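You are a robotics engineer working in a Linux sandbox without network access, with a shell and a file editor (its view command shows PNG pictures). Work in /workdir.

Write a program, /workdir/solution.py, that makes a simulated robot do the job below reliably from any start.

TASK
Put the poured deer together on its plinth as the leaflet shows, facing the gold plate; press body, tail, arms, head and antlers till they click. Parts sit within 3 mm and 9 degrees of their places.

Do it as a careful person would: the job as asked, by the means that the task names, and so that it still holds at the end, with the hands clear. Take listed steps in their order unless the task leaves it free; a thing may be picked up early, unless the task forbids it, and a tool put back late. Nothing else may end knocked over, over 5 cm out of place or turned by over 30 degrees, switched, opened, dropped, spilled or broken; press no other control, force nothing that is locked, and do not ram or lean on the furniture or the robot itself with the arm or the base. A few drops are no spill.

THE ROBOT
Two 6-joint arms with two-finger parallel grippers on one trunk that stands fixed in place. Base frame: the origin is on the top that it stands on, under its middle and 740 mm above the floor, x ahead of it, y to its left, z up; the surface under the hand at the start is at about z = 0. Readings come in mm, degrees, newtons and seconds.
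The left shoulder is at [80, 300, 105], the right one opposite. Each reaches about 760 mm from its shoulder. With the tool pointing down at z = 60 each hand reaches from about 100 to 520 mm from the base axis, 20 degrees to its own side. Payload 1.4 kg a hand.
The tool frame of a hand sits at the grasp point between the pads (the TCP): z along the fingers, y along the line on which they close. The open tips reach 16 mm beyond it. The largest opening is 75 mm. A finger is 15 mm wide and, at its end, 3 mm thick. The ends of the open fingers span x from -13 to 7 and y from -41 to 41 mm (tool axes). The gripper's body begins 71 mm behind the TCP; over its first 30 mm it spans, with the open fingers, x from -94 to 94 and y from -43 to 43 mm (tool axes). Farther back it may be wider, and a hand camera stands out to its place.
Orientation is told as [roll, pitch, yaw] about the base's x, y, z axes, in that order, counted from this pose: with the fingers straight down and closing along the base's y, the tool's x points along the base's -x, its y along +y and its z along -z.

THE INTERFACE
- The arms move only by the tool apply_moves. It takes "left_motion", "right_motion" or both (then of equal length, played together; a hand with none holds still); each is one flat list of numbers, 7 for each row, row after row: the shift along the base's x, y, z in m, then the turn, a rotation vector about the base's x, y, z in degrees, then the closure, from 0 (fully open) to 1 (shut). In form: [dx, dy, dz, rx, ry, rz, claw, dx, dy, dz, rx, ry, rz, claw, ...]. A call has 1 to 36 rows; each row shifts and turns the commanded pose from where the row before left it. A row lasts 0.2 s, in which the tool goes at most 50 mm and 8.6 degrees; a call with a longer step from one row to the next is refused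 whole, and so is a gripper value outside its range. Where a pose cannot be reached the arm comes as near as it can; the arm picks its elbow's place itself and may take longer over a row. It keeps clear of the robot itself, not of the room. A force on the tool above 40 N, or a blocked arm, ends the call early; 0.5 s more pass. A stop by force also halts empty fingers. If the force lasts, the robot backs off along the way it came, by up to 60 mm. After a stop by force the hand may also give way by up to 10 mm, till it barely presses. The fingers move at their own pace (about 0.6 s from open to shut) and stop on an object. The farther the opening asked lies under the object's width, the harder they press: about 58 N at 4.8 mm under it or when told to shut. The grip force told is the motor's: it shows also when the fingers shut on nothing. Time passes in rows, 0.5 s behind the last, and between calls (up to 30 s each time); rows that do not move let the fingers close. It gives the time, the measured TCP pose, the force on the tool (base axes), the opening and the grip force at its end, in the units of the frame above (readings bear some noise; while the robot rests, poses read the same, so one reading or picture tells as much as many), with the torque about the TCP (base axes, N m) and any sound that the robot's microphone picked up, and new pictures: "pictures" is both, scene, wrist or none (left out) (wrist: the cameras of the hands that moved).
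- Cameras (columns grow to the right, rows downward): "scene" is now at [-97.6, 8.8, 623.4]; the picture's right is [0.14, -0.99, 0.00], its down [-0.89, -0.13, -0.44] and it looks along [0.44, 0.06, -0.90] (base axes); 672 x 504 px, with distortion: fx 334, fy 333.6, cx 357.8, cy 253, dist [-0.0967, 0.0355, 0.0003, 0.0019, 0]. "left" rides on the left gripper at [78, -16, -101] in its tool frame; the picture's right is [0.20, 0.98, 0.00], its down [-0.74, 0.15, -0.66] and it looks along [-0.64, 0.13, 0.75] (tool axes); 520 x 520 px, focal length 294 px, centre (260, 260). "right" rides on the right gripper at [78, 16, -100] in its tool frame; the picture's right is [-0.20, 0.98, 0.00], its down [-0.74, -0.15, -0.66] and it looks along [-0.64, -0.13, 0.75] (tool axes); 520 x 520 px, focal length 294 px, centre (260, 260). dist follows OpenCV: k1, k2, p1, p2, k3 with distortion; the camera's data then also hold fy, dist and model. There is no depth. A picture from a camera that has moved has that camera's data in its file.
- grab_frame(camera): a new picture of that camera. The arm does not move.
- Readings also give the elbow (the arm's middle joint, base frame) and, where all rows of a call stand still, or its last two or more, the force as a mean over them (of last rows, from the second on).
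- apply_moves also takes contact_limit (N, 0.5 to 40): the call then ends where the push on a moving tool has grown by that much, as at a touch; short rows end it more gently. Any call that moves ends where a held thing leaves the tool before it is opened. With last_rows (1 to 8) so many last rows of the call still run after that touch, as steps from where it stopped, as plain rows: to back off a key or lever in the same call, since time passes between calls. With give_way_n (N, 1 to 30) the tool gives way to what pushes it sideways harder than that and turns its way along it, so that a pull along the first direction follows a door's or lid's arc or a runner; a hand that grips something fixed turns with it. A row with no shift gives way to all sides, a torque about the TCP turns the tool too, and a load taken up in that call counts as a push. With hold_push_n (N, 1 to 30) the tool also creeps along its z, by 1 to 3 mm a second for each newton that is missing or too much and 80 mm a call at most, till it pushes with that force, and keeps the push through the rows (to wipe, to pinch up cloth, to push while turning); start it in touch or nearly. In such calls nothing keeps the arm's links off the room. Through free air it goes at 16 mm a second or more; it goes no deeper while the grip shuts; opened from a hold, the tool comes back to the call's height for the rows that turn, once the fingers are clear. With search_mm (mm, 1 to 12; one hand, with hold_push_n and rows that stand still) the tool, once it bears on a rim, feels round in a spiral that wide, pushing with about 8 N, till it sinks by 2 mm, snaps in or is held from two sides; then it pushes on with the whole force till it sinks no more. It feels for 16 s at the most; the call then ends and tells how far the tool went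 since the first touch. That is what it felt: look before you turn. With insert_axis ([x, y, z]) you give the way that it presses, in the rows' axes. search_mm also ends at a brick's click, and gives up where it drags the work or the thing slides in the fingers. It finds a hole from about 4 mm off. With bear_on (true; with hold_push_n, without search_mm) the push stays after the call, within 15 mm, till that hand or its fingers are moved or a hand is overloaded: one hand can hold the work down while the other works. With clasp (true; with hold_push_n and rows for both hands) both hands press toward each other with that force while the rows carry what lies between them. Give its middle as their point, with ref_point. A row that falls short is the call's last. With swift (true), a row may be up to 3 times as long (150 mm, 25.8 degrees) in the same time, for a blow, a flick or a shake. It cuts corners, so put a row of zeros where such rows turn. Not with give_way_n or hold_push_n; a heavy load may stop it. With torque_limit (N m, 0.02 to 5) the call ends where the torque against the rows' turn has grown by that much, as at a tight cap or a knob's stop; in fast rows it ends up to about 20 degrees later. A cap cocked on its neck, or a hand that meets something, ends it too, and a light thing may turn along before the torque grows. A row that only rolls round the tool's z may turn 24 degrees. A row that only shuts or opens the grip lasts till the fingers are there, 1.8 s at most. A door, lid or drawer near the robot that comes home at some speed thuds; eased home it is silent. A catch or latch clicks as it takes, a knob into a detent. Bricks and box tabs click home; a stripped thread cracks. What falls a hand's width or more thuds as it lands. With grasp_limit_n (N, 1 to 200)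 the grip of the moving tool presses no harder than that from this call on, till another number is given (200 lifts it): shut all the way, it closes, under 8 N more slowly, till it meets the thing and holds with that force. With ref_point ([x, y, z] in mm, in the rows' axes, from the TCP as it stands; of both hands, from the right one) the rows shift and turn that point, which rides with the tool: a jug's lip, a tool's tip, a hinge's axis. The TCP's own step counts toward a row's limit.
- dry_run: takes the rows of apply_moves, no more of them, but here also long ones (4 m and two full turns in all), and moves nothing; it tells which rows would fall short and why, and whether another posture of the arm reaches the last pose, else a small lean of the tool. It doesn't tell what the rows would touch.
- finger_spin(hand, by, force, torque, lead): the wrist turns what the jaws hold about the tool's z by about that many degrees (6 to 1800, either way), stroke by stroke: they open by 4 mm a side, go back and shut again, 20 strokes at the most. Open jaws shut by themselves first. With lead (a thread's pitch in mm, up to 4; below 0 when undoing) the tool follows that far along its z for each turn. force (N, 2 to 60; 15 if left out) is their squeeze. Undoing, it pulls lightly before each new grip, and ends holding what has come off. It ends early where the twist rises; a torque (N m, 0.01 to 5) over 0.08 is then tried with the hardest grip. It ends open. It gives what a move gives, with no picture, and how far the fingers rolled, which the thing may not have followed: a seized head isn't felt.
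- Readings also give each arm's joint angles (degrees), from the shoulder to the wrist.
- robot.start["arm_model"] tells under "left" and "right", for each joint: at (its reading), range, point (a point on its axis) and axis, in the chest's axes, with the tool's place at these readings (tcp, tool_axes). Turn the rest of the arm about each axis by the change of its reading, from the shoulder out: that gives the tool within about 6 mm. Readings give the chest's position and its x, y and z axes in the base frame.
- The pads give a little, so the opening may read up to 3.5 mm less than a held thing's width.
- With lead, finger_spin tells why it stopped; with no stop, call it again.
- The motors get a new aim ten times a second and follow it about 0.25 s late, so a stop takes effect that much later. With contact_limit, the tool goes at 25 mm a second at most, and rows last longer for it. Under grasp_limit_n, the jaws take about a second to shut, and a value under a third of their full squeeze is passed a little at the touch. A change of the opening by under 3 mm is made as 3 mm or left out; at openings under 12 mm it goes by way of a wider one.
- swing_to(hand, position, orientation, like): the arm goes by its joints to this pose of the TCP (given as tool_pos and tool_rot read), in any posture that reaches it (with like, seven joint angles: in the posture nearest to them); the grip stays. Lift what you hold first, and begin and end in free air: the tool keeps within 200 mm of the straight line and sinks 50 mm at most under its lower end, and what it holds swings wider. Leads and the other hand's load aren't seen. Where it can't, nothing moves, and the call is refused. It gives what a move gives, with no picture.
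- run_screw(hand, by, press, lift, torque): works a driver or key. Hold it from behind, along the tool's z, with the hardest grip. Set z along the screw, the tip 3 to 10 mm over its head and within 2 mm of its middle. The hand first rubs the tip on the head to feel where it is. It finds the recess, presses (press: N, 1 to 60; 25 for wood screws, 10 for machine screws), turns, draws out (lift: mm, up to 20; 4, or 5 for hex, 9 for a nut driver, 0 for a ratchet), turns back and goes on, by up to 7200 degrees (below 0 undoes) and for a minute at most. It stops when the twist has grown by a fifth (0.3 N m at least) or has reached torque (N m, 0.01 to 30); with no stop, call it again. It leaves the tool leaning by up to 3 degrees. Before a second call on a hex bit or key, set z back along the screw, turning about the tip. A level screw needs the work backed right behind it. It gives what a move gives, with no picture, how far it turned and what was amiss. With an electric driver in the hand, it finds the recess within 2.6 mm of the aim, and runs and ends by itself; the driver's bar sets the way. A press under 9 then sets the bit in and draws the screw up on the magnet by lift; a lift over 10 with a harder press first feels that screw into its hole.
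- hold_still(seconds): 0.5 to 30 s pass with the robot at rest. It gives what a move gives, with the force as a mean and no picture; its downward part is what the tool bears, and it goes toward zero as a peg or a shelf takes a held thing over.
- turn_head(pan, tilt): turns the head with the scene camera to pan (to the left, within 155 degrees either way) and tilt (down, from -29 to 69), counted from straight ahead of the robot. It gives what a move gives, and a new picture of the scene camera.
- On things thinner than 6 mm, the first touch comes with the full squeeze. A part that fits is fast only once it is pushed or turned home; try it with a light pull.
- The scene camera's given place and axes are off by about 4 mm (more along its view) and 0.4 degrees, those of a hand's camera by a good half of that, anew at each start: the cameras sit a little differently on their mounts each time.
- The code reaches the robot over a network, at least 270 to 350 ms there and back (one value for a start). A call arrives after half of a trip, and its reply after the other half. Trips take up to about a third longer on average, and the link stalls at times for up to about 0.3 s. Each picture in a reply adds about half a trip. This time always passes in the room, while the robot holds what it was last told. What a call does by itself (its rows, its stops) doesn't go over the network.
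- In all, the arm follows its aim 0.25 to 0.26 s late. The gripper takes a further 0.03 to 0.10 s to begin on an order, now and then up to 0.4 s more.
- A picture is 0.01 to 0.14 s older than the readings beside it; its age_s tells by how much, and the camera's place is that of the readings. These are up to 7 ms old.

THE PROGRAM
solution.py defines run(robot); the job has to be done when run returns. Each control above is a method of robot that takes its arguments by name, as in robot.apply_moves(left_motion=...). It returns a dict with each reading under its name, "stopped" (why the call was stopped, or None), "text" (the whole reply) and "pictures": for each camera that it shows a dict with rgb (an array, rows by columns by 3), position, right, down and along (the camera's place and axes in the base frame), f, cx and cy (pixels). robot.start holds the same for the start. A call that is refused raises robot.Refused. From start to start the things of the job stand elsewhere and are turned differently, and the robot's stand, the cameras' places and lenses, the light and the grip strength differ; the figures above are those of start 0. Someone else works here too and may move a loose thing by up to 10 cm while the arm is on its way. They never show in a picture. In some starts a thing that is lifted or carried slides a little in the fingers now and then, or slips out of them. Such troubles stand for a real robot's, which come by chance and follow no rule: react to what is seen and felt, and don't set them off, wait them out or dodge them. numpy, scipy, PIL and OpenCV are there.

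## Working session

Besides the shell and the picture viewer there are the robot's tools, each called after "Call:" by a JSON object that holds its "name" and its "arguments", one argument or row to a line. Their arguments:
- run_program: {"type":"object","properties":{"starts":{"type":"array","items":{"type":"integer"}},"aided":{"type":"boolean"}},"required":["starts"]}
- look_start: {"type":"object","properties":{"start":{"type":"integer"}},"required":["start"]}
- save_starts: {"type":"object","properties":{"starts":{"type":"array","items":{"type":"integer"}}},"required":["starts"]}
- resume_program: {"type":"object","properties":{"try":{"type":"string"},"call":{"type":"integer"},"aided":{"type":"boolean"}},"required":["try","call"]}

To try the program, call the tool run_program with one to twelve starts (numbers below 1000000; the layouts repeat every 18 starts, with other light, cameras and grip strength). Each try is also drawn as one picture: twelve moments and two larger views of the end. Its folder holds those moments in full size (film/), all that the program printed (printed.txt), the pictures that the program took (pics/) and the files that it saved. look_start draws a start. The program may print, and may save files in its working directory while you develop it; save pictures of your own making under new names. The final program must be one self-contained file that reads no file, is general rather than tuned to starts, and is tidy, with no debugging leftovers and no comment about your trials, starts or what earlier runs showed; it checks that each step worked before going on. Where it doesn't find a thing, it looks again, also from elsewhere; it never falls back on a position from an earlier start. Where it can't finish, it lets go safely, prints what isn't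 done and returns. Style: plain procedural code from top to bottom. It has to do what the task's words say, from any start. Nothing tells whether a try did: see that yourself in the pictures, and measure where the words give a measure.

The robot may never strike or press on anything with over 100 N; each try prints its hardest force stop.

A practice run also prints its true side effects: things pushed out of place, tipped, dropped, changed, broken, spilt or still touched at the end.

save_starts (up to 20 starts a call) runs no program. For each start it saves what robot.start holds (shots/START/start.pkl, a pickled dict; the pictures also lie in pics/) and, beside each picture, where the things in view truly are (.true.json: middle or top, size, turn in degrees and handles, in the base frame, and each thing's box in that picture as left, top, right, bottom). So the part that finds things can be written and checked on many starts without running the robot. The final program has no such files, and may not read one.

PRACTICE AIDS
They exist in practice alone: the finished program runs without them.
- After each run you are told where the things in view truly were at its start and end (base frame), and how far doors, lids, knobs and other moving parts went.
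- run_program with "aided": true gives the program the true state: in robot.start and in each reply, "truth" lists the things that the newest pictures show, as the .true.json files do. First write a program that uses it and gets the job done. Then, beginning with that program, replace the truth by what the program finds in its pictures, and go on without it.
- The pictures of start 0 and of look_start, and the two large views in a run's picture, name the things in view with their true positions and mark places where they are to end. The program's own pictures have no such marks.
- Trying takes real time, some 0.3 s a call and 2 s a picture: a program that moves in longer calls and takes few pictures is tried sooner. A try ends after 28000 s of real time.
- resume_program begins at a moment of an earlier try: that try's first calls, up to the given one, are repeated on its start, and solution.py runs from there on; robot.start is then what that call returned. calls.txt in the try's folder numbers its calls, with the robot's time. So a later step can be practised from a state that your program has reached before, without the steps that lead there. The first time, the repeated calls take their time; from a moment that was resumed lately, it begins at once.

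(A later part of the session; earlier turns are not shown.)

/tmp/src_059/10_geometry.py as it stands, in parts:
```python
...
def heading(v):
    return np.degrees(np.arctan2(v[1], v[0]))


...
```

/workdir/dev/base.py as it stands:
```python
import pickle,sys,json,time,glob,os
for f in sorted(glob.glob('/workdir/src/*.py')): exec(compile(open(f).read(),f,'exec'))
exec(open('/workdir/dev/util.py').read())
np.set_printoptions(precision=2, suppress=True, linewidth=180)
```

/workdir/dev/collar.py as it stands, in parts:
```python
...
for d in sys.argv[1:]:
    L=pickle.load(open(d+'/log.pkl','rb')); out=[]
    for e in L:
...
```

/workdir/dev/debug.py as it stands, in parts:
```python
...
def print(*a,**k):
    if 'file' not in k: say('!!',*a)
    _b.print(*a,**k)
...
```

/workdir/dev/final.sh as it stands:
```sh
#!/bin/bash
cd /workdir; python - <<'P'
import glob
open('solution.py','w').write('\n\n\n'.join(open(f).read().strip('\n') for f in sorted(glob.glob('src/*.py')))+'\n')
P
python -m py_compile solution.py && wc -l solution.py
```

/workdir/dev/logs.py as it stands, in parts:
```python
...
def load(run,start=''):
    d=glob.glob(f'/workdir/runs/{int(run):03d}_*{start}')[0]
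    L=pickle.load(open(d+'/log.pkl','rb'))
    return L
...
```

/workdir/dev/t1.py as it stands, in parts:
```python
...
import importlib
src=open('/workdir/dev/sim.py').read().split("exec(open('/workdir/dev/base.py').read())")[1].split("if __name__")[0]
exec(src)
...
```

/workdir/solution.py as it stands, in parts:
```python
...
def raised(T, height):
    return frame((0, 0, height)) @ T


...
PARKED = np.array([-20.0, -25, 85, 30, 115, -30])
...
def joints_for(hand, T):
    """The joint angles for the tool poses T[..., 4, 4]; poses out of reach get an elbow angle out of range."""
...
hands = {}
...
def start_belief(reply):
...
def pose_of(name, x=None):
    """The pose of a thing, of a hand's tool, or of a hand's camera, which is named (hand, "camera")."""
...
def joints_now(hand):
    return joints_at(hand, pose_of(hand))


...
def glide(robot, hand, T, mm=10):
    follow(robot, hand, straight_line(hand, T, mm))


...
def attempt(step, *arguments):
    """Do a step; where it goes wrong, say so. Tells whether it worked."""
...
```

Call:
{"name": "run_program", "arguments": {
  "starts": [368,371,372,373,374,375,376,377,378,379,380,381]
}}

```text
start 368: the program ran to its end; ended at 1258 s after 506 calls; force stops 0; side effects: none; picture: runs/065_start368/film.png
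truly, at the start (base frame, mm): figure plinth middle [371.0, 162.0, 32.0], turned 173.0 degrees; deer leg middle [293.0, 345.0, 18.0], turned 11.0 degrees; bell collar middle [326.0, 263.0, 6.0], turned 120.0 degrees; deer body middle [470.0, 365.0, 37.0], turned -139.0 degrees; deer head middle [223.0, 134.0, 23.0], turned 82.0 degrees; deer tail middle [319.0, -25.0, 51.0], turned -93.0 degrees; deer arm middle [487.0, 220.0, 10.0], turned 134.0 degrees; antler middle [310.0, 17.0, 61.0], turned 177.0 degrees; deer arm middle [465.0, -14.0, 10.0], turned -129.0 degrees; antler middle [304.0, -109.0, 61.0], turned -3.0 degrees; figure parts rack middle [315.0, -25.0, 22.0], turned -93.0 degrees; deer leaflet middle [656.0, 103.0, 133.0], turned -91.0 degrees
truly, at the end (base frame, mm): figure plinth middle [371.0, 162.0, 32.0], turned 173.0 degrees; deer leg middle [354.0, 164.0, 32.0], turned 51.0 degrees; bell collar middle [372.0, 167.0, 106.0], turned 173.0 degrees; deer body middle [370.0, 157.0, 87.0], turned 173.0 degrees; deer head middle [372.0, 166.0, 136.0], turned 173.0 degrees; deer tail middle [366.0, 129.0, 74.0], turned 173.0 degrees; deer arm middle [335.0, 167.0, 89.0], turned 173.0 degrees; antler middle [352.0, 165.0, 176.0], turned 174.0 degrees; antler middle [392.0, 160.0, 175.0], turned 173.0 degrees
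The deer is put together.

start 371: the program ran to its end; ended at 1936 s after 720 calls; force stops 0; side effects: none; picture: runs/065_start371/film.png
truly, at the start (base frame, mm): figure plinth middle [210.0, 224.0, 32.0], turned -142.0 degrees; deer leg middle [330.0, 69.0, 18.0], turned 105.0 degrees; deer leg middle [375.0, 488.0, 18.0], turned -17.0 degrees; bell collar middle [452.0, -144.0, 6.0], turned -10.0 degrees; deer body middle [450.0, 448.0, 37.0], turned -75.0 degrees; deer head middle [431.0, 311.0, 23.0], turned -157.0 degrees; deer tail middle [467.0, 75.0, 51.0], turned -89.0 degrees; deer arm middle [357.0, 409.0, 10.0], turned 170.0 degrees; antler middle [455.0, 117.0, 61.0], turned -179.0 degrees; deer arm middle [259.0, 109.0, 10.0], turned -94.0 degrees; antler middle [457.0, -9.0, 61.0], turned 1.0 degrees; deer leaflet middle [654.0, 279.0, 133.0], turned -92.0 degrees; figure parts rack middle [463.0, 75.0, 22.0], turned -89.0 degrees
truly, at the end (base frame, mm): figure plinth middle [247.0, 225.0, 32.0], turned -163.0 degrees; deer leg middle [231.0, 220.0, 32.0], turned 166.0 degrees; bell collar middle [246.0, 230.0, 106.0], turned -163.0 degrees; deer body middle [249.0, 220.0, 87.0], turned -163.0 degrees; deer head middle [246.0, 230.0, 135.0], turned -164.0 degrees; deer tail middle [257.0, 193.0, 74.0], turned -162.0 degrees; deer arm middle [213.0, 215.0, 89.0], turned -165.0 degrees; antler middle [228.0, 221.0, 176.0], turned -166.0 degrees; antler middle [268.0, 232.0, 175.0], turned -164.0 degrees
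first leg: the first leg has slipped out of the left hand
The deer is put together.

start 372: the program ran to its end; ended at 1284 s after 505 calls; force stops 0; side effects: none; picture: runs/065_start372/film.png
truly, at the start (base frame, mm): figure plinth middle [156.0, -13.0, 32.0], turned -129.0 degrees; deer leg middle [362.0, -12.0, 18.0], turned 74.0 degrees; deer leg middle [318.0, 244.0, 18.0], turned -179.0 degrees; bell collar middle [172.0, -237.0, 6.0], turned 86.0 degrees; deer body middle [221.0, 177.0, 37.0], turned -109.0 degrees; deer head middle [414.0, 275.0, 23.0], turned 144.0 degrees; deer tail middle [385.0, -221.0, 51.0], turned -101.0 degrees; deer arm middle [408.0, 73.0, 10.0], turned 78.0 degrees; antler middle [382.0, -178.0, 61.0], turned 169.0 degrees; deer arm middle [260.0, -161.0, 10.0], turned -92.0 degrees; antler middle [357.0, -301.0, 61.0], turned -11.0 degrees; figure parts rack middle [381.0, -221.0, 22.0], turned -101.0 degrees; deer leaflet middle [598.0, -53.0, 133.0], turned -85.0 degrees
truly, at the end (base frame, mm): figure plinth middle [156.0, -13.0, 32.0], turned -129.0 degrees; deer leg middle [145.0, -26.0, 32.0], turned 34.0 degrees; deer leg middle [167.0, 0.0, 32.0], turned -86.0 degrees; bell collar middle [152.0, -10.0, 106.0], turned -129.0 degrees; deer body middle [160.0, -16.0, 87.0], turned -129.0 degrees; deer head middle [153.0, -10.0, 136.0], turned -130.0 degrees; deer tail middle [182.0, -35.0, 74.0], turned -129.0 degrees; deer arm middle [133.0, -41.0, 89.0], turned -130.0 degrees; antler middle [144.0, -27.0, 176.0], turned -131.0 degrees; deer arm middle [179.0, 15.0, 89.0], turned -129.0 degrees; antler middle [170.0, 4.0, 175.0], turned -130.0 degrees
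The deer is put together.

start 373: the program ran to its end; ended at 1410 s after 577 calls; force stops 0; side effects: none; picture: runs/065_start373/film.png
truly, at the start (base frame, mm): figure plinth middle [403.0, 187.0, 32.0], turned -145.0 degrees; deer leg middle [317.0, 10.0, 18.0], turned 46.0 degrees; deer leg middle [336.0, 315.0, 18.0], turned 42.0 degrees; bell collar middle [221.0, 19.0, 6.0], turned -144.0 degrees; deer body middle [156.0, 180.0, 37.0], turned -125.0 degrees; deer head middle [248.0, 179.0, 23.0], turned 92.0 degrees; deer tail middle [377.0, -147.0, 51.0], turned -105.0 degrees; deer arm middle [483.0, -141.0, 10.0], turned 19.0 degrees; antler middle [377.0, -104.0, 61.0], turned 165.0 degrees; deer arm middle [270.0, -195.0, 10.0], turned -169.0 degrees; antler middle [344.0, -225.0, 61.0], turned -15.0 degrees; figure parts rack middle [373.0, -146.0, 22.0], turned -105.0 degrees; deer leaflet middle [612.0, 200.0, 133.0], turned -94.0 degrees
truly, at the end (base frame, mm): figure plinth middle [402.0, 185.0, 32.0], turned -147.0 degrees; deer leg middle [388.0, 175.0, 32.0], turned -17.0 degrees; bell collar middle [400.0, 189.0, 106.0], turned -152.0 degrees; deer body middle [405.0, 181.0, 87.0], turned -147.0 degrees; deer head middle [400.0, 189.0, 135.0], turned -147.0 degrees; deer tail middle [421.0, 156.0, 74.0], turned -145.0 degrees; deer arm middle [372.0, 165.0, 89.0], turned -148.0 degrees; antler middle [386.0, 175.0, 176.0], turned -147.0 degrees; antler middle [420.0, 197.0, 175.0], turned -148.0 degrees
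The deer is put together.

start 374: the program ran to its end; ended at 1653 s after 636 calls; force stops 0; side effects: none; picture: runs/065_start374/film.png
truly, at the start (base frame, mm): figure plinth middle [377.0, 95.0, 32.0], turned -167.0 degrees; deer leg middle [127.0, -8.0, 18.0], turned 115.0 degrees; deer leg middle [325.0, -11.0, 18.0], turned -63.0 degrees; bell collar middle [169.0, -175.0, 6.0], turned 44.0 degrees; deer body middle [352.0, 247.0, 37.0], turned 46.0 degrees; deer head middle [338.0, 370.0, 23.0], turned 60.0 degrees; deer tail middle [338.0, -178.0, 51.0], turned -69.0 degrees; deer arm middle [194.0, 26.0, 10.0], turned 54.0 degrees; antler middle [312.0, -143.0, 61.0], turned -159.0 degrees; deer arm middle [405.0, -177.0, 8.0], turned 112.0 degrees; antler middle [358.0, -261.0, 61.0], turned 21.0 degrees; figure parts rack middle [334.0, -180.0, 22.0], turned -69.0 degrees; deer leaflet middle [618.0, 88.0, 133.0], turned -88.0 degrees
truly, at the end (base frame, mm): figure plinth middle [378.0, 98.0, 32.0], turned -170.0 degrees; deer leg middle [362.0, 95.0, 32.0], turned 146.0 degrees; bell collar middle [377.0, 102.0, 106.0], turned -170.0 degrees; deer body middle [379.0, 93.0, 87.0], turned -169.0 degrees; deer head middle [378.0, 102.0, 135.0], turned -170.0 degrees; deer tail middle [384.0, 64.0, 74.0], turned -170.0 degrees; deer arm middle [343.0, 91.0, 89.0], turned -170.0 degrees; antler middle [359.0, 94.0, 176.0], turned -168.0 degrees; antler middle [399.0, 102.0, 175.0], turned -169.0 degrees
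second leg: the second leg is not where it should be
green arm: the green arm does not click
green arm: the green arm does not go in
The deer is put together.

start 375: the program ran to its end; ended at 1739 s after 657 calls; force stops 0; side effects: none; picture: runs/065_start375/film.png
truly, at the start (base frame, mm): figure plinth middle [349.0, -62.0, 32.0], turned 91.0 degrees; deer leg middle [490.0, -45.0, 18.0], turned 93.0 degrees; deer leg middle [292.0, 230.0, 18.0], turned -140.0 degrees; bell collar middle [110.0, -189.0, 6.0], turned -41.0 degrees; deer body middle [276.0, 121.0, 37.0], turned -63.0 degrees; deer head middle [178.0, -4.0, 23.0], turned 47.0 degrees; deer tail middle [408.0, -246.0, 51.0], turned -61.0 degrees; deer arm middle [481.0, -401.0, 10.0], turned 107.0 degrees; antler middle [378.0, -215.0, 61.0], turned -151.0 degrees; antler middle [439.0, -325.0, 61.0], turned 29.0 degrees; figure parts rack middle [405.0, -248.0, 22.0], turned -61.0 degrees; deer leaflet middle [645.0, -117.0, 133.0], turned -93.0 degrees
truly, at the end (base frame, mm): figure plinth middle [352.0, -62.0, 32.0], turned 78.0 degrees; deer leg middle [355.0, -45.0, 32.0], turned 158.0 degrees; deer leg middle [348.0, -79.0, 32.0], turned 88.0 degrees; bell collar middle [356.0, -63.0, 106.0], turned 78.0 degrees; deer body middle [347.0, -61.0, 87.0], turned 79.0 degrees; deer head middle [356.0, -63.0, 135.0], turned 79.0 degrees; deer tail middle [318.0, -55.0, 74.0], turned 79.0 degrees; deer arm middle [359.0, -27.0, 89.0], turned 79.0 degrees; antler middle [356.0, -43.0, 176.0], turned 79.0 degrees; deer arm middle [345.0, -97.0, 89.0], turned 80.0 degrees; antler middle [348.0, -83.0, 175.0], turned 78.0 degrees
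body: the left arm stopped on its way: stopped in row 8 (left hand): the held thing left the tool; the commanded pose is now the measured one
body: the left arm stopped on its way: stopped in row 1 (left hand): the held thing left the tool; the commanded pose is now the measured one
The deer is put together.

start 376: the program ran to its end; ended at 1376 s after 556 calls; force stops 0; side effects: none; picture: runs/065_start376/film.png
truly, at the start (base frame, mm): figure plinth middle [394.0, 94.0, 32.0], turned -90.0 degrees; deer leg middle [188.0, 263.0, 18.0], turned 22.0 degrees; deer leg middle [392.0, 335.0, 18.0], turned 98.0 degrees; bell collar middle [429.0, -28.0, 6.0], turned -48.0 degrees; deer body middle [381.0, 202.0, 37.0], turned -2.0 degrees; deer head middle [454.0, 451.0, 23.0], turned 99.0 degrees; deer tail middle [287.0, -172.0, 51.0], turned -79.0 degrees; deer arm middle [288.0, 213.0, 10.0], turned 149.0 degrees; antler middle [268.0, -133.0, 61.0], turned -169.0 degrees; deer arm middle [225.0, 115.0, 10.0], turned -4.0 degrees; antler middle [292.0, -256.0, 61.0], turned 11.0 degrees; figure parts rack middle [283.0, -173.0, 22.0], turned -79.0 degrees; deer leaflet middle [625.0, 50.0, 133.0], turned -97.0 degrees
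truly, at the end (base frame, mm): figure plinth middle [395.0, 94.0, 32.0], turned -91.0 degrees; deer leg middle [394.0, 77.0, 32.0], turned 22.0 degrees; deer leg middle [395.0, 111.0, 32.0], turned 64.0 degrees; bell collar middle [390.0, 94.0, 106.0], turned -91.0 degrees; deer body middle [400.0, 94.0, 87.0], turned -91.0 degrees; deer head middle [391.0, 94.0, 135.0], turned -91.0 degrees; deer tail middle [429.0, 93.0, 74.0], turned -89.0 degrees; deer arm middle [394.0, 58.0, 89.0], turned -91.0 degrees; antler middle [394.0, 74.0, 176.0], turned -90.0 degrees; deer arm middle [395.0, 130.0, 89.0], turned -91.0 degrees; antler middle [395.0, 115.0, 176.0], turned -92.0 degrees
first leg: the first leg is not where it should be
The deer is put together.

start 377: the program ran to its end; ended at 1546 s after 589 calls; force stops 0; side effects: none; picture: runs/065_start377/film.png
truly, at the start (base frame, mm): figure plinth middle [429.0, 180.0, 32.0], turned -72.0 degrees; deer leg middle [463.0, 8.0, 18.0], turned -48.0 degrees; deer leg middle [235.0, 170.0, 18.0], turned -52.0 degrees; bell collar middle [313.0, 127.0, 6.0], turned -91.0 degrees; deer body middle [251.0, 268.0, 37.0], turned -44.0 degrees; deer head middle [484.0, 442.0, 23.0], turned 140.0 degrees; deer tail middle [333.0, -129.0, 51.0], turned -91.0 degrees; deer arm middle [229.0, -82.0, 10.0], turned 14.0 degrees; antler middle [323.0, -87.0, 61.0], turned 179.0 degrees; deer arm middle [242.0, 67.0, 10.0], turned -151.0 degrees; antler middle [320.0, -213.0, 61.0], turned -1.0 degrees; figure parts rack middle [329.0, -129.0, 22.0], turned -91.0 degrees; deer leaflet middle [645.0, 125.0, 133.0], turned -84.0 degrees
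truly, at the end (base frame, mm): figure plinth middle [429.0, 179.0, 32.0], turned -73.0 degrees; deer leg middle [434.0, 163.0, 32.0], turned -63.0 degrees; deer leg middle [424.0, 195.0, 32.0], turned 98.0 degrees; bell collar middle [425.0, 178.0, 106.0], turned -71.0 degrees; deer body middle [434.0, 181.0, 87.0], turned -73.0 degrees; deer head middle [425.0, 178.0, 135.0], turned -72.0 degrees; deer tail middle [462.0, 189.0, 74.0], turned -72.0 degrees; deer arm middle [439.0, 145.0, 89.0], turned -75.0 degrees; antler middle [435.0, 161.0, 176.0], turned -72.0 degrees; deer arm middle [419.0, 214.0, 89.0], turned -74.0 degrees; antler middle [423.0, 200.0, 175.0], turned -72.0 degrees
orange arm: the orange arm does not click
The deer is put together.

start 378: the program ran to its end; ended at 1398 s after 531 calls; force stops 0; side effects: none; picture: runs/065_start378/film.png
truly, at the start (base frame, mm): figure plinth middle [196.0, 44.0, 32.0], turned -109.0 degrees; deer leg middle [153.0, 228.0, 18.0], turned 179.0 degrees; deer leg middle [285.0, 173.0, 18.0], turned 28.0 degrees; bell collar middle [494.0, -184.0, 6.0], turned 89.0 degrees; deer body middle [345.0, 87.0, 37.0], turned -157.0 degrees; deer head middle [310.0, 409.0, 23.0], turned -176.0 degrees; deer tail middle [348.0, -90.0, 51.0], turned -91.0 degrees; deer arm middle [168.0, -120.0, 10.0], turned -53.0 degrees; antler middle [337.0, -48.0, 61.0], turned 179.0 degrees; deer arm middle [391.0, -327.0, 10.0], turned 111.0 degrees; antler middle [336.0, -174.0, 61.0], turned -1.0 degrees; deer leaflet middle [577.0, 189.0, 133.0], turned -79.0 degrees; figure parts rack middle [344.0, -90.0, 22.0], turned -91.0 degrees
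truly, at the end (base frame, mm): figure plinth middle [193.0, 41.0, 32.0], turned -113.0 degrees; deer leg middle [200.0, 57.0, 32.0], turned 127.0 degrees; deer leg middle [187.0, 25.0, 32.0], turned -50.0 degrees; bell collar middle [189.0, 43.0, 106.0], turned -113.0 degrees; deer body middle [198.0, 39.0, 87.0], turned -113.0 degrees; deer head middle [190.0, 43.0, 136.0], turned -113.0 degrees; deer tail middle [224.0, 28.0, 74.0], turned -113.0 degrees; deer arm middle [179.0, 8.0, 89.0], turned -114.0 degrees; antler middle [186.0, 24.0, 176.0], turned -114.0 degrees; deer arm middle [207.0, 74.0, 89.0], turned -113.0 degrees; antler middle [202.0, 62.0, 175.0], turned -114.0 degrees
The deer is put together.

start 379: the program ran to its end; ended at 1557 s after 611 calls; force stops 0; side effects: none; picture: runs/065_start379/film.png
truly, at the start (base frame, mm): figure plinth middle [414.0, 221.0, 32.0], turned 7.0 degrees; deer leg middle [156.0, -31.0, 18.0], turned -61.0 degrees; deer leg middle [309.0, 7.0, 18.0], turned 111.0 degrees; bell collar middle [272.0, -104.0, 6.0], turned -22.0 degrees; deer body middle [475.0, 28.0, 37.0], turned -121.0 degrees; deer head middle [172.0, 211.0, 23.0], turned -2.0 degrees; deer tail middle [415.0, -143.0, 51.0], turned -87.0 degrees; deer arm middle [251.0, -257.0, 10.0], turned 139.0 degrees; antler middle [402.0, -102.0, 61.0], turned -177.0 degrees; deer arm middle [312.0, -178.0, 10.0], turned -42.0 degrees; antler middle [408.0, -227.0, 61.0], turned 3.0 degrees; figure parts rack middle [411.0, -143.0, 22.0], turned -87.0 degrees; deer leaflet middle [654.0, 61.0, 133.0], turned -95.0 degrees
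truly, at the end (base frame, mm): figure plinth middle [414.0, 220.0, 32.0], turned 7.0 degrees; deer leg middle [397.0, 218.0, 32.0], turned 151.0 degrees; bell collar middle [415.0, 216.0, 106.0], turned 8.0 degrees; deer body middle [414.0, 225.0, 87.0], turned 8.0 degrees; deer head middle [414.0, 216.0, 136.0], turned 8.0 degrees; deer tail middle [410.0, 254.0, 74.0], turned 7.0 degrees; antler middle [432.0, 223.0, 177.0], turned 8.0 degrees; deer arm middle [379.0, 216.0, 89.0], turned 8.0 degrees; antler middle [392.0, 218.0, 175.0], turned 9.0 degrees
first leg: the first leg has slipped out of the left hand
The deer is put together.

start 380: the program ran to its end; ended at 1717 s after 697 calls; force stops 0; side effects: none; picture: runs/065_start380/film.png
truly, at the start (base frame, mm): figure plinth middle [202.0, 221.0, 32.0], turned -161.0 degrees; deer leg middle [286.0, -54.0, 18.0], turned -26.0 degrees; deer leg middle [273.0, 14.0, 18.0], turned -159.0 degrees; bell collar middle [409.0, -58.0, 6.0], turned -35.0 degrees; deer body middle [523.0, 247.0, 37.0], turned 31.0 degrees; deer head middle [199.0, 87.0, 23.0], turned -84.0 degrees; deer tail middle [389.0, -264.0, 51.0], turned -99.0 degrees; deer arm middle [216.0, -110.0, 10.0], turned -93.0 degrees; antler middle [384.0, -221.0, 61.0], turned 171.0 degrees; deer arm middle [221.0, -222.0, 10.0], turned 144.0 degrees; antler middle [365.0, -346.0, 61.0], turned -9.0 degrees; figure parts rack middle [385.0, -264.0, 22.0], turned -99.0 degrees; deer leaflet middle [624.0, -83.0, 133.0], turned -99.0 degrees
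truly, at the end (base frame, mm): figure plinth middle [242.0, 220.0, 32.0], turned 176.0 degrees; deer leg middle [225.0, 221.0, 32.0], turned -76.0 degrees; bell collar middle [242.0, 225.0, 106.0], turned 176.0 degrees; deer body middle [241.0, 215.0, 87.0], turned 176.0 degrees; deer head middle [243.0, 224.0, 136.0], turned 175.0 degrees; deer tail middle [240.0, 186.0, 74.0], turned 176.0 degrees; deer arm middle [206.0, 223.0, 89.0], turned 176.0 degrees; antler middle [223.0, 222.0, 177.0], turned 173.0 degrees; deer arm middle [278.0, 218.0, 89.0], turned 176.0 degrees; antler middle [264.0, 218.0, 175.0], turned 175.0 degrees
The deer is put together.

start 381: the program ran to its end; ended at 1527 s after 573 calls; force stops 0; side effects: none; picture: runs/065_start381/film.png
truly, at the start (base frame, mm): figure plinth middle [180.0, 83.0, 32.0], turned 2.0 degrees; deer leg middle [489.0, -57.0, 18.0], turned -172.0 degrees; deer leg middle [396.0, -70.0, 18.0], turned -150.0 degrees; bell collar middle [383.0, -1.0, 6.0], turned -35.0 degrees; deer body middle [510.0, 242.0, 37.0], turned 109.0 degrees; deer head middle [311.0, 356.0, 23.0], turned 159.0 degrees; deer tail middle [292.0, -172.0, 51.0], turned -96.0 degrees; deer arm middle [465.0, -321.0, 10.0], turned 153.0 degrees; antler middle [286.0, -129.0, 61.0], turned 174.0 degrees; deer arm middle [245.0, -178.0, 10.0], turned -50.0 degrees; antler middle [272.0, -254.0, 61.0], turned -6.0 degrees; figure parts rack middle [289.0, -171.0, 22.0], turned -96.0 degrees; deer leaflet middle [666.0, -35.0, 133.0], turned -91.0 degrees
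truly, at the end (base frame, mm): figure plinth middle [208.0, 110.0, 32.0], turned -20.0 degrees; deer leg middle [192.0, 115.0, 32.0], turned 85.0 degrees; bell collar middle [206.0, 105.0, 106.0], turned -20.0 degrees; deer body middle [209.0, 114.0, 87.0], turned -20.0 degrees; deer head middle [206.0, 106.0, 136.0], turned -21.0 degrees; deer tail middle [219.0, 142.0, 74.0], turned -20.0 degrees; deer arm middle [241.0, 97.0, 89.0], turned -21.0 degrees; antler middle [226.0, 103.0, 176.0], turned -21.0 degrees; deer arm middle [174.0, 122.0, 89.0], turned -21.0 degrees; antler middle [187.0, 118.0, 175.0], turned -21.0 degrees
The deer is put together.
```

```bash
cd /workdir && f=runs/065_start375/out.txt; n=$(grep -n "plan body" $f | head -1 | cut -d: -f1); sed -n "$n,\$p" $f | grep -v " again \| lean " | awk '/plan tail/{exit} {print substr($0,1,170)}' | head -90
```

```text
[125] plan body left to plinth 5.9 pad [ 1. -2. 53.] tilt 30 29 1s
[129] look l left:91 body:91 plin:100
[133] look l plin:100 left:79 body:91
[137] grip body [ 0.2 -0.3 -0.4  0.1  0.1  0.2] 63.1 61.4
[139] look l body:89 plin:100
[139] plan body left to plinth 3.7 pad [ 1. -3. 53.] tilt 30 30 0s
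[140]   ~ stopped in row 8 (left hand): the held thing left the tool; the commanded pose is now the measured one
[141] !! body: the left arm stopped on its way: stopped in row 8 (left hand): the held thing left the tool; the commanded pose is now the measured one
[143] above [ 0.   0.  13.5  0.   0.   0. ]
[144]   ~ stopped in row 5 (left hand): touch
[144] down [-0.7  0.4 13.   0.1  0.2 -0. ] F [0.2, 0.2, -0.2]
[152] look r right:92 plin:99 file:96 sele:94
[152] seek body
[154] clue body [275.3 115.2  36.5] scene
[160]   settled 3 fit 0.96 lead 0.92
[160] FALLEN body True [279.7 117.   37.2] up [-0.0, -0.0, 1.0] tilt 0 low 0.7 None truth [] 54s
[160] plan body left to plinth 3.4 pad [-2.  0. 52.] tilt 15 15 0s
[163] look l left:88 body:87
[166] look l body:89 left:86
[168] grip body [-0.1  0.1  0.1 -0.1  0.1  0.1] 46.3 45.6
[170] look l body:89
[170] plan body left to plinth 4.2 pad [-2.  0. 53.] tilt 15 15 0s
[172] look l file:100 body:98 head:81 plin:100 rack:92
[180] look lr body:90 head:88 plin:96 file:89 rack:96 right:82 sele:82
[182] look lr body:88 head:85 plin:95 right:73 file:87 rack:96 sele:84
[185]   ~ stopped in row 1 (left hand): the held thing left the tool; the commanded pose is now the measured one
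[186] !! body: the left arm stopped on its way: stopped in row 1 (left hand): the held thing left the tool; the commanded pose is now the measured one
[189] above [-1.2 -3.6 18.2 -0.9 -0.4  0. ]
[190]   ~ stopped in row 6 (left hand): touch
[190] down [-2.9 -3.4 21.3 -0.9 -0.1  0. ] F [-1.9, 0.4, -0.1]
[198] look r right:93 plin:97 file:96 sele:96
[198] seek body
[200] clue body [315.6  86.9  36.5] scene
[206]   settled 3 fit 0.96 lead 0.27
[206] FALLEN body True [322.1  88.1  36.2] up [-0.0, -0.0, 1.0] tilt 0 low -0.4 None truth [] 48s
[206] plan body left to plinth 1.9 pad [ 0. -1. 52.] tilt 30 29 0s
[209] look l body:95 left:87 plin:96 head:53 sele:96
[213] look l body:90 left:87 plin:92 head:59 sele:100
[218] grip body [ 0.3 -0.2 -0.3  0.   0.1 -0. ] 65.5 64.4
[220] look l file:83 body:91 plin:93 head:59 sele:74
[220] plan body left to plinth 0.4 pad [ 0. -1. 51.] tilt 30 29 0s
[222] look l tail:100 body:89 plin:98 sele:98 goan:91 file:97
[224] look l body:90 goan:95 file:99 plin:89 sele:95 rack:88
[228] look lr body:90 goan:89 file:92 sele:89 plin:92 rack:88 right:77 tail:75
[228] above [ 0.7  0.2 16.8  0.1 -0.  -0.1]
[230] down [-0.1  0.6  3.5 -0.2 -0.5  0.1] F [0.0, 1.1, -0.7]
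[235]   ~ heard: snap
[237] look l body:91 left:91 plin:73 goan:97 file:90 sele:88 rack:92
[240] look l body:93 left:87 plin:72 goan:93 file:91 sele:86 rack:94
[240] left body on plinth [-0.  -0.  -0.  -0.5  0.   0.2]
```

```bash
cd /workdir && for s in 374 376; do f=runs/065_start$s/out.txt; echo == $s; grep -B7 -A6 "leg is not where" $f | cut -c1-170; done; grep -h "END collar" runs/065_*/out.txt | cut -c1-80
```

```text
== 374
[86] down [-0.   0.   0.5 -0.2 -0.2  0.2] F [-0.4, 0.7, -0.9]
[87] look lr plin:87 file:79 right:96 body:77
[87] held first leg 0.79 moved [-0.1  0.  -0.1 -0.2 -0.5  0.3]
[90] look lr plin:93 left:80 file:95 body:82 right:96
[90] left first leg on plinth [  0.1  -0.1   0.4   0.1  -0.3 -15.1]
[91] plan second leg left to plinth 0.2 pad [-1.  1. 17.] tilt 0 0 5s
[95] look l left:93 orar:96
[95] !! second leg: the second leg is not where it should be
[100] seek second leg
[102] look l left:97 sele:94 orar:94
[104] look l plin:89 left:92 body:88 file:96
[106] look l left:94 sele:92 orar:78
[106] plan second leg left to plinth 0.2 pad [ 0. -0. 23.] tilt 0 0 4s
[109] look l left:80 orar:84 sele:96
== 376
[36] seek blue antler
[40] rack blue antler True [84.2  0.  44. ] [ -0.5  -0.5 -89.9]
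[40] seek tail
[44] rack tail True [-0.2  0.  44.1] [ 1.4 -0.7  0.3]
[47] plan first leg left to plinth 0.2 pad [-1.  1. 17.] tilt 0 0 3s
[50] look l left:94 head:93 body:96 file:99 orar:100
[52] look l left:92 body:90 head:83 orar:100
[52] !! first leg: the first leg is not where it should be
[57] seek first leg
[59] look l left:93 head:100 body:92 file:100
[61] look l plin:95 left:91 body:98 grar:100
[63] look l left:95 head:84 body:95 file:100
[63] plan first leg left to plinth 0.2 pad [ 0. -1. 17.] tilt 0 0 4s
[66] look l left:78 head:98 file:98
[503] END collar [-0.1 -0.2  0.3  1.1 -0.4  1.3]
[717] END collar [ 0.3 -0.3  0.2  0.4 -1.   2. ]
[502] END collar [-0.1 -0.3  0.3  0.4  0.5  0.4]
[574] END collar [ 0.5  0.1  0.6  0.2 -0.6 -4.1]
[633] END collar [ 0.3  0.3  0.6  0.4 -0.3  0.3]
[654] END collar [ 0.   0.2  0.3  0.2 -0.1 -1.2]
[553] END collar [-0.   0.3  0.5  0.7 -0.2  0.5]
[586] END collar [ 0.3  0.1  0.4  0.3 -0.8  1.5]
[528] END collar [-0.1 -0.1  0.5  0.4  0.4 -0.8]
[608] END collar [-0.2 -0.3  0.2 -0.1  1.4  1.2]
[694] END collar [ 0.3 -0.3  0.4  0.5 -0.1  1.4]
[570] END collar [-0.1 -0.1  0.3 -0.7  0.5 -0.2]
```

```bash
cd /workdir && export OMP_NUM_THREADS=1 OPENBLAS_NUM_THREADS=1 && cat > /tmp/d.py <<'EOF'
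exec(open('/workdir/dev/base.py').read())
for d in sorted(glob.glob('/workdir/runs/065_*')+glob.glob('/workdir/runs/05[78]_*')+glob.glob('/workdir/runs/04[78]_*')):
    L=pickle.load(open(d+'/log.pkl','rb')); out=open(d+'/out.txt').read().split('\n')
    plans=[(int(l[1:l.index(']')]),' '.join(l.split()[2:7])) for l in out if '] plan ' in l]
    last=None; ev=[]
    for e in L:
        t=e['after'][0]
        if 'plinth' not in t or t['plinth']['on'] is not None or not plans or e['call']<plans[0][0]: continue
        T=t['plinth']['pose']; p=np.r_[T[:2,3],heading(T[:3,0])]
        if last is not None:
            dy=(p[2]-last[2]+180)%360-180
            if abs(dy)>4 or np.hypot(*(p-last)[:2])>6: ev.append(f"[{e['call']}] {np.hypot(*(p-last)[:2]):.0f}mm {dy:.0f}deg {[q for c,q in plans if c<e['call']][-1:]}")
        last=p
    if ev: print(d[-12:],*ev)
EOF
python /tmp/d.py | cut -c1-330
```

```text
047_start283 [215] 5mm -5deg ['tail right to body 3.1']Traceback (most recent call last):
  File "/tmp/d.py", line 3, in <module>
    L=pickle.load(open(d+'/log.pkl','rb')); out=open(d+'/out.txt').read().split('\n')
                  ~~~~^^^^^^^^^^^^^^^^^^^
FileNotFoundError: [Errno 2] No such file or directory: '/workdir/runs/048_start324/log.pkl'
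```

```bash
cd /workdir && export OMP_NUM_THREADS=1 OPENBLAS_NUM_THREADS=1 && sed -i "s#    L=pickle.load(open(d+'/log.pkl','rb')); out#    if not os.path.exists(d+'/log.pkl'): continue\n    L=pickle.load(open(d+'/log.pkl','rb')); out#" /tmp/d.py && python /tmp/d.py | cut -c1-330
```

```text
047_start283 [215] 5mm -5deg ['tail right to body 3.1']
057_start337 [192] 4mm -6deg ['tail right to body 2.1']
057_start340 [180] 3mm -4deg ['tail right to body 2.3']
057_start342 [84] 7mm 0deg ['first leg right to plinth']
058_start347 [221] 4mm -4deg ['tail right to body 0.9']
058_start355 [200] 5mm -5deg ['tail right to body 1.7']
065_start375 [198] 1mm -13deg ['body left to plinth 4.2']
```

```bash
cd /workdir && dev/final.sh && python dev/lint.py && cp solution.py /tmp/solution_066.py && rm -rf /tmp/src_066 && cp -r src /tmp/src_066 && grep -n "open(\|pickle\|truth\|DBG" solution.py | head; diff /tmp/solution_059.py solution.py
```

```text
2933 solution.py
unused ['run']
twice []
idle passing_table {'giver'}
1763a1764
> OFF_STOPS = np.array([180, 180, 180, 86, 180, 116])  # no move can start while the wrist stands at a stop
1821a1823,1831
> def check_goal(hand, q):
>     """Make sure that the arm would not end up in a thing, but for its fingers, nor in the other hand."""
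>     ends, partner = arm_balls(hand, np.array([joints_now(hand), q]), hands[hand]["width"]), other(hand)
>     to_partner = gaps_to_arm(ends, partner, joints_now(partner)[None], hands[partner]["width"], links=False)
>     for now, then in (gaps_to_things(ends[:, ON_FINGERS:], poses_without(held_by(hand))), to_partner + 2):
>         if then < min(now, 0) - 1:
>             raise Trouble(f"there is no room for the {hand} arm")
> 
> 
1823a1834
>     check_goal(hand, q[-1])
1825,1828d1835
<     ends = arm_balls(hand, np.array([way[0], way[-1]]), hands[hand]["width"])
<     now, then = gaps_to_things(ends[:, ON_FINGERS:], poses_without(held_by(hand)))
<     if then < min(now, 0) - 1:
<         raise Trouble(f"there is no room for the {hand} arm")
1838c1845,1846
<             drive(robot, hand, steps_along(hand, way[first + played::-1][:4]))
---
>             bent = bent_joints(hand, joints_now(hand), arm_error(hand))
>             drive(robot, hand, steps_along(hand, np.clip(way[first + played::-1][:4], bent - OFF_STOPS, bent + OFF_STOPS)))
```

```bash
cd /workdir && cp /tmp/solution_066.py solution.py && cat >> solution.py <<'EOF'


def run(robot):
    r = robot.apply_moves(left_motion=[0, 0, 0, 0, 0, 0, 1], right_motion=[0, 0, 0, 0, 0, 0, 0.5], pictures="wrist")
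    start_belief(r)
    hands["left"]["closure"], hands["right"]["closure"] = 1.0, 0.5
    for i in range(3):
        def rise(robot):
            glide(robot, "right", raised(pose_of("right"), 30), 4)
        print(attempt(rise, robot), joints_for("right", hands["right"]["read"]).round(1))
        print(attempt(park, robot, "right"), joints_for("right", hands["right"]["read"]).round(1))
        if np.abs(PARKED - joints_now("right")).max() < 10:
            break
EOF
```

```text
(no output)
```

Call:
{"name": "resume_program", "arguments": {
  "try": "059_start368",
  "call": 140
}}

```text
start 368: the program ran to its end; ended at 453 s after 4 calls; force stops 0; side effects: deer leg0 is still touched; picture: runs/066_start368/film.png
truly, at the start (base frame, mm): figure plinth middle [371.0, 162.0, 32.0], turned 173.0 degrees; deer leg middle [293.0, 345.0, 18.0], turned 11.0 degrees; bell collar middle [326.0, 263.0, 6.0], turned 120.0 degrees; deer body middle [470.0, 365.0, 37.0], turned -139.0 degrees; deer head middle [223.0, 134.0, 23.0], turned 82.0 degrees; deer tail middle [319.0, -25.0, 51.0], turned -93.0 degrees; deer arm middle [487.0, 220.0, 10.0], turned 134.0 degrees; antler middle [310.0, 17.0, 61.0], turned 177.0 degrees; deer arm middle [465.0, -14.0, 10.0], turned -129.0 degrees; antler middle [304.0, -109.0, 61.0], turned -3.0 degrees; figure parts rack middle [315.0, -25.0, 22.0], turned -93.0 degrees; deer leaflet middle [656.0, 103.0, 133.0], turned -91.0 degrees
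truly, at the end (base frame, mm): figure plinth middle [371.0, 162.0, 32.0], turned 173.0 degrees; deer leg middle [330.0, 498.0, 485.0], turned -59.0 degrees; deer leg middle [293.0, 345.0, 18.0], turned 11.0 degrees; bell collar middle [326.0, 263.0, 6.0], turned 120.0 degrees; deer body middle [470.0, 365.0, 37.0], turned -139.0 degrees; deer head middle [223.0, 134.0, 23.0], turned 82.0 degrees; deer tail middle [319.0, -25.0, 51.0], turned -93.0 degrees; deer arm middle [487.0, 220.0, 10.0], turned 134.0 degrees; antler middle [310.0, 17.0, 61.0], turned 177.0 degrees; deer arm middle [465.0, -14.0, 10.0], turned -129.0 degrees; antler middle [304.0, -109.0, 61.0], turned -3.0 degrees
rise: the right arm does not reach that far
False [ 62.5  18.   67.9  88.5  64.7 -70.9]
park: the right arm can't go on
False [ 62.5  19.4  66.8  87.7  64.9 -70.9]
rise: the right arm does not reach that far
False [ 62.5  19.4  66.8  87.7  64.9 -70.9]
True [-20.1 -25.2  85.   29.1 114.7 -29.9]
```

```bash
cd /workdir && dev/final.sh && cmp solution.py /tmp/solution_066.py && echo final && tail -14 solution.py
```

```text
2933 solution.py
final


def run(robot):
    start_belief(robot.start)
    take_in({hand: make_view(robot.start["pictures"][hand]) for hand in HANDS}, HANDS)
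    robot.turn_head(pan=0, tilt=HEAD_TILT)
    left = list(PLACES)
    if any(attempt(survey, robot) for _ in range(MOST_SURVEYS)) and attempt(shift_plinth, robot):
        while left and attempt(bring, robot, left[0]):
            left.pop(0)
    if "collar" not in left and misfit("collar")[2] > MOST_TURN:
        left.insert(0, "collar")
    withdraw(robot)
    print(f"Not done: {', '.join(left)}." if left else "The deer is put together.")
```

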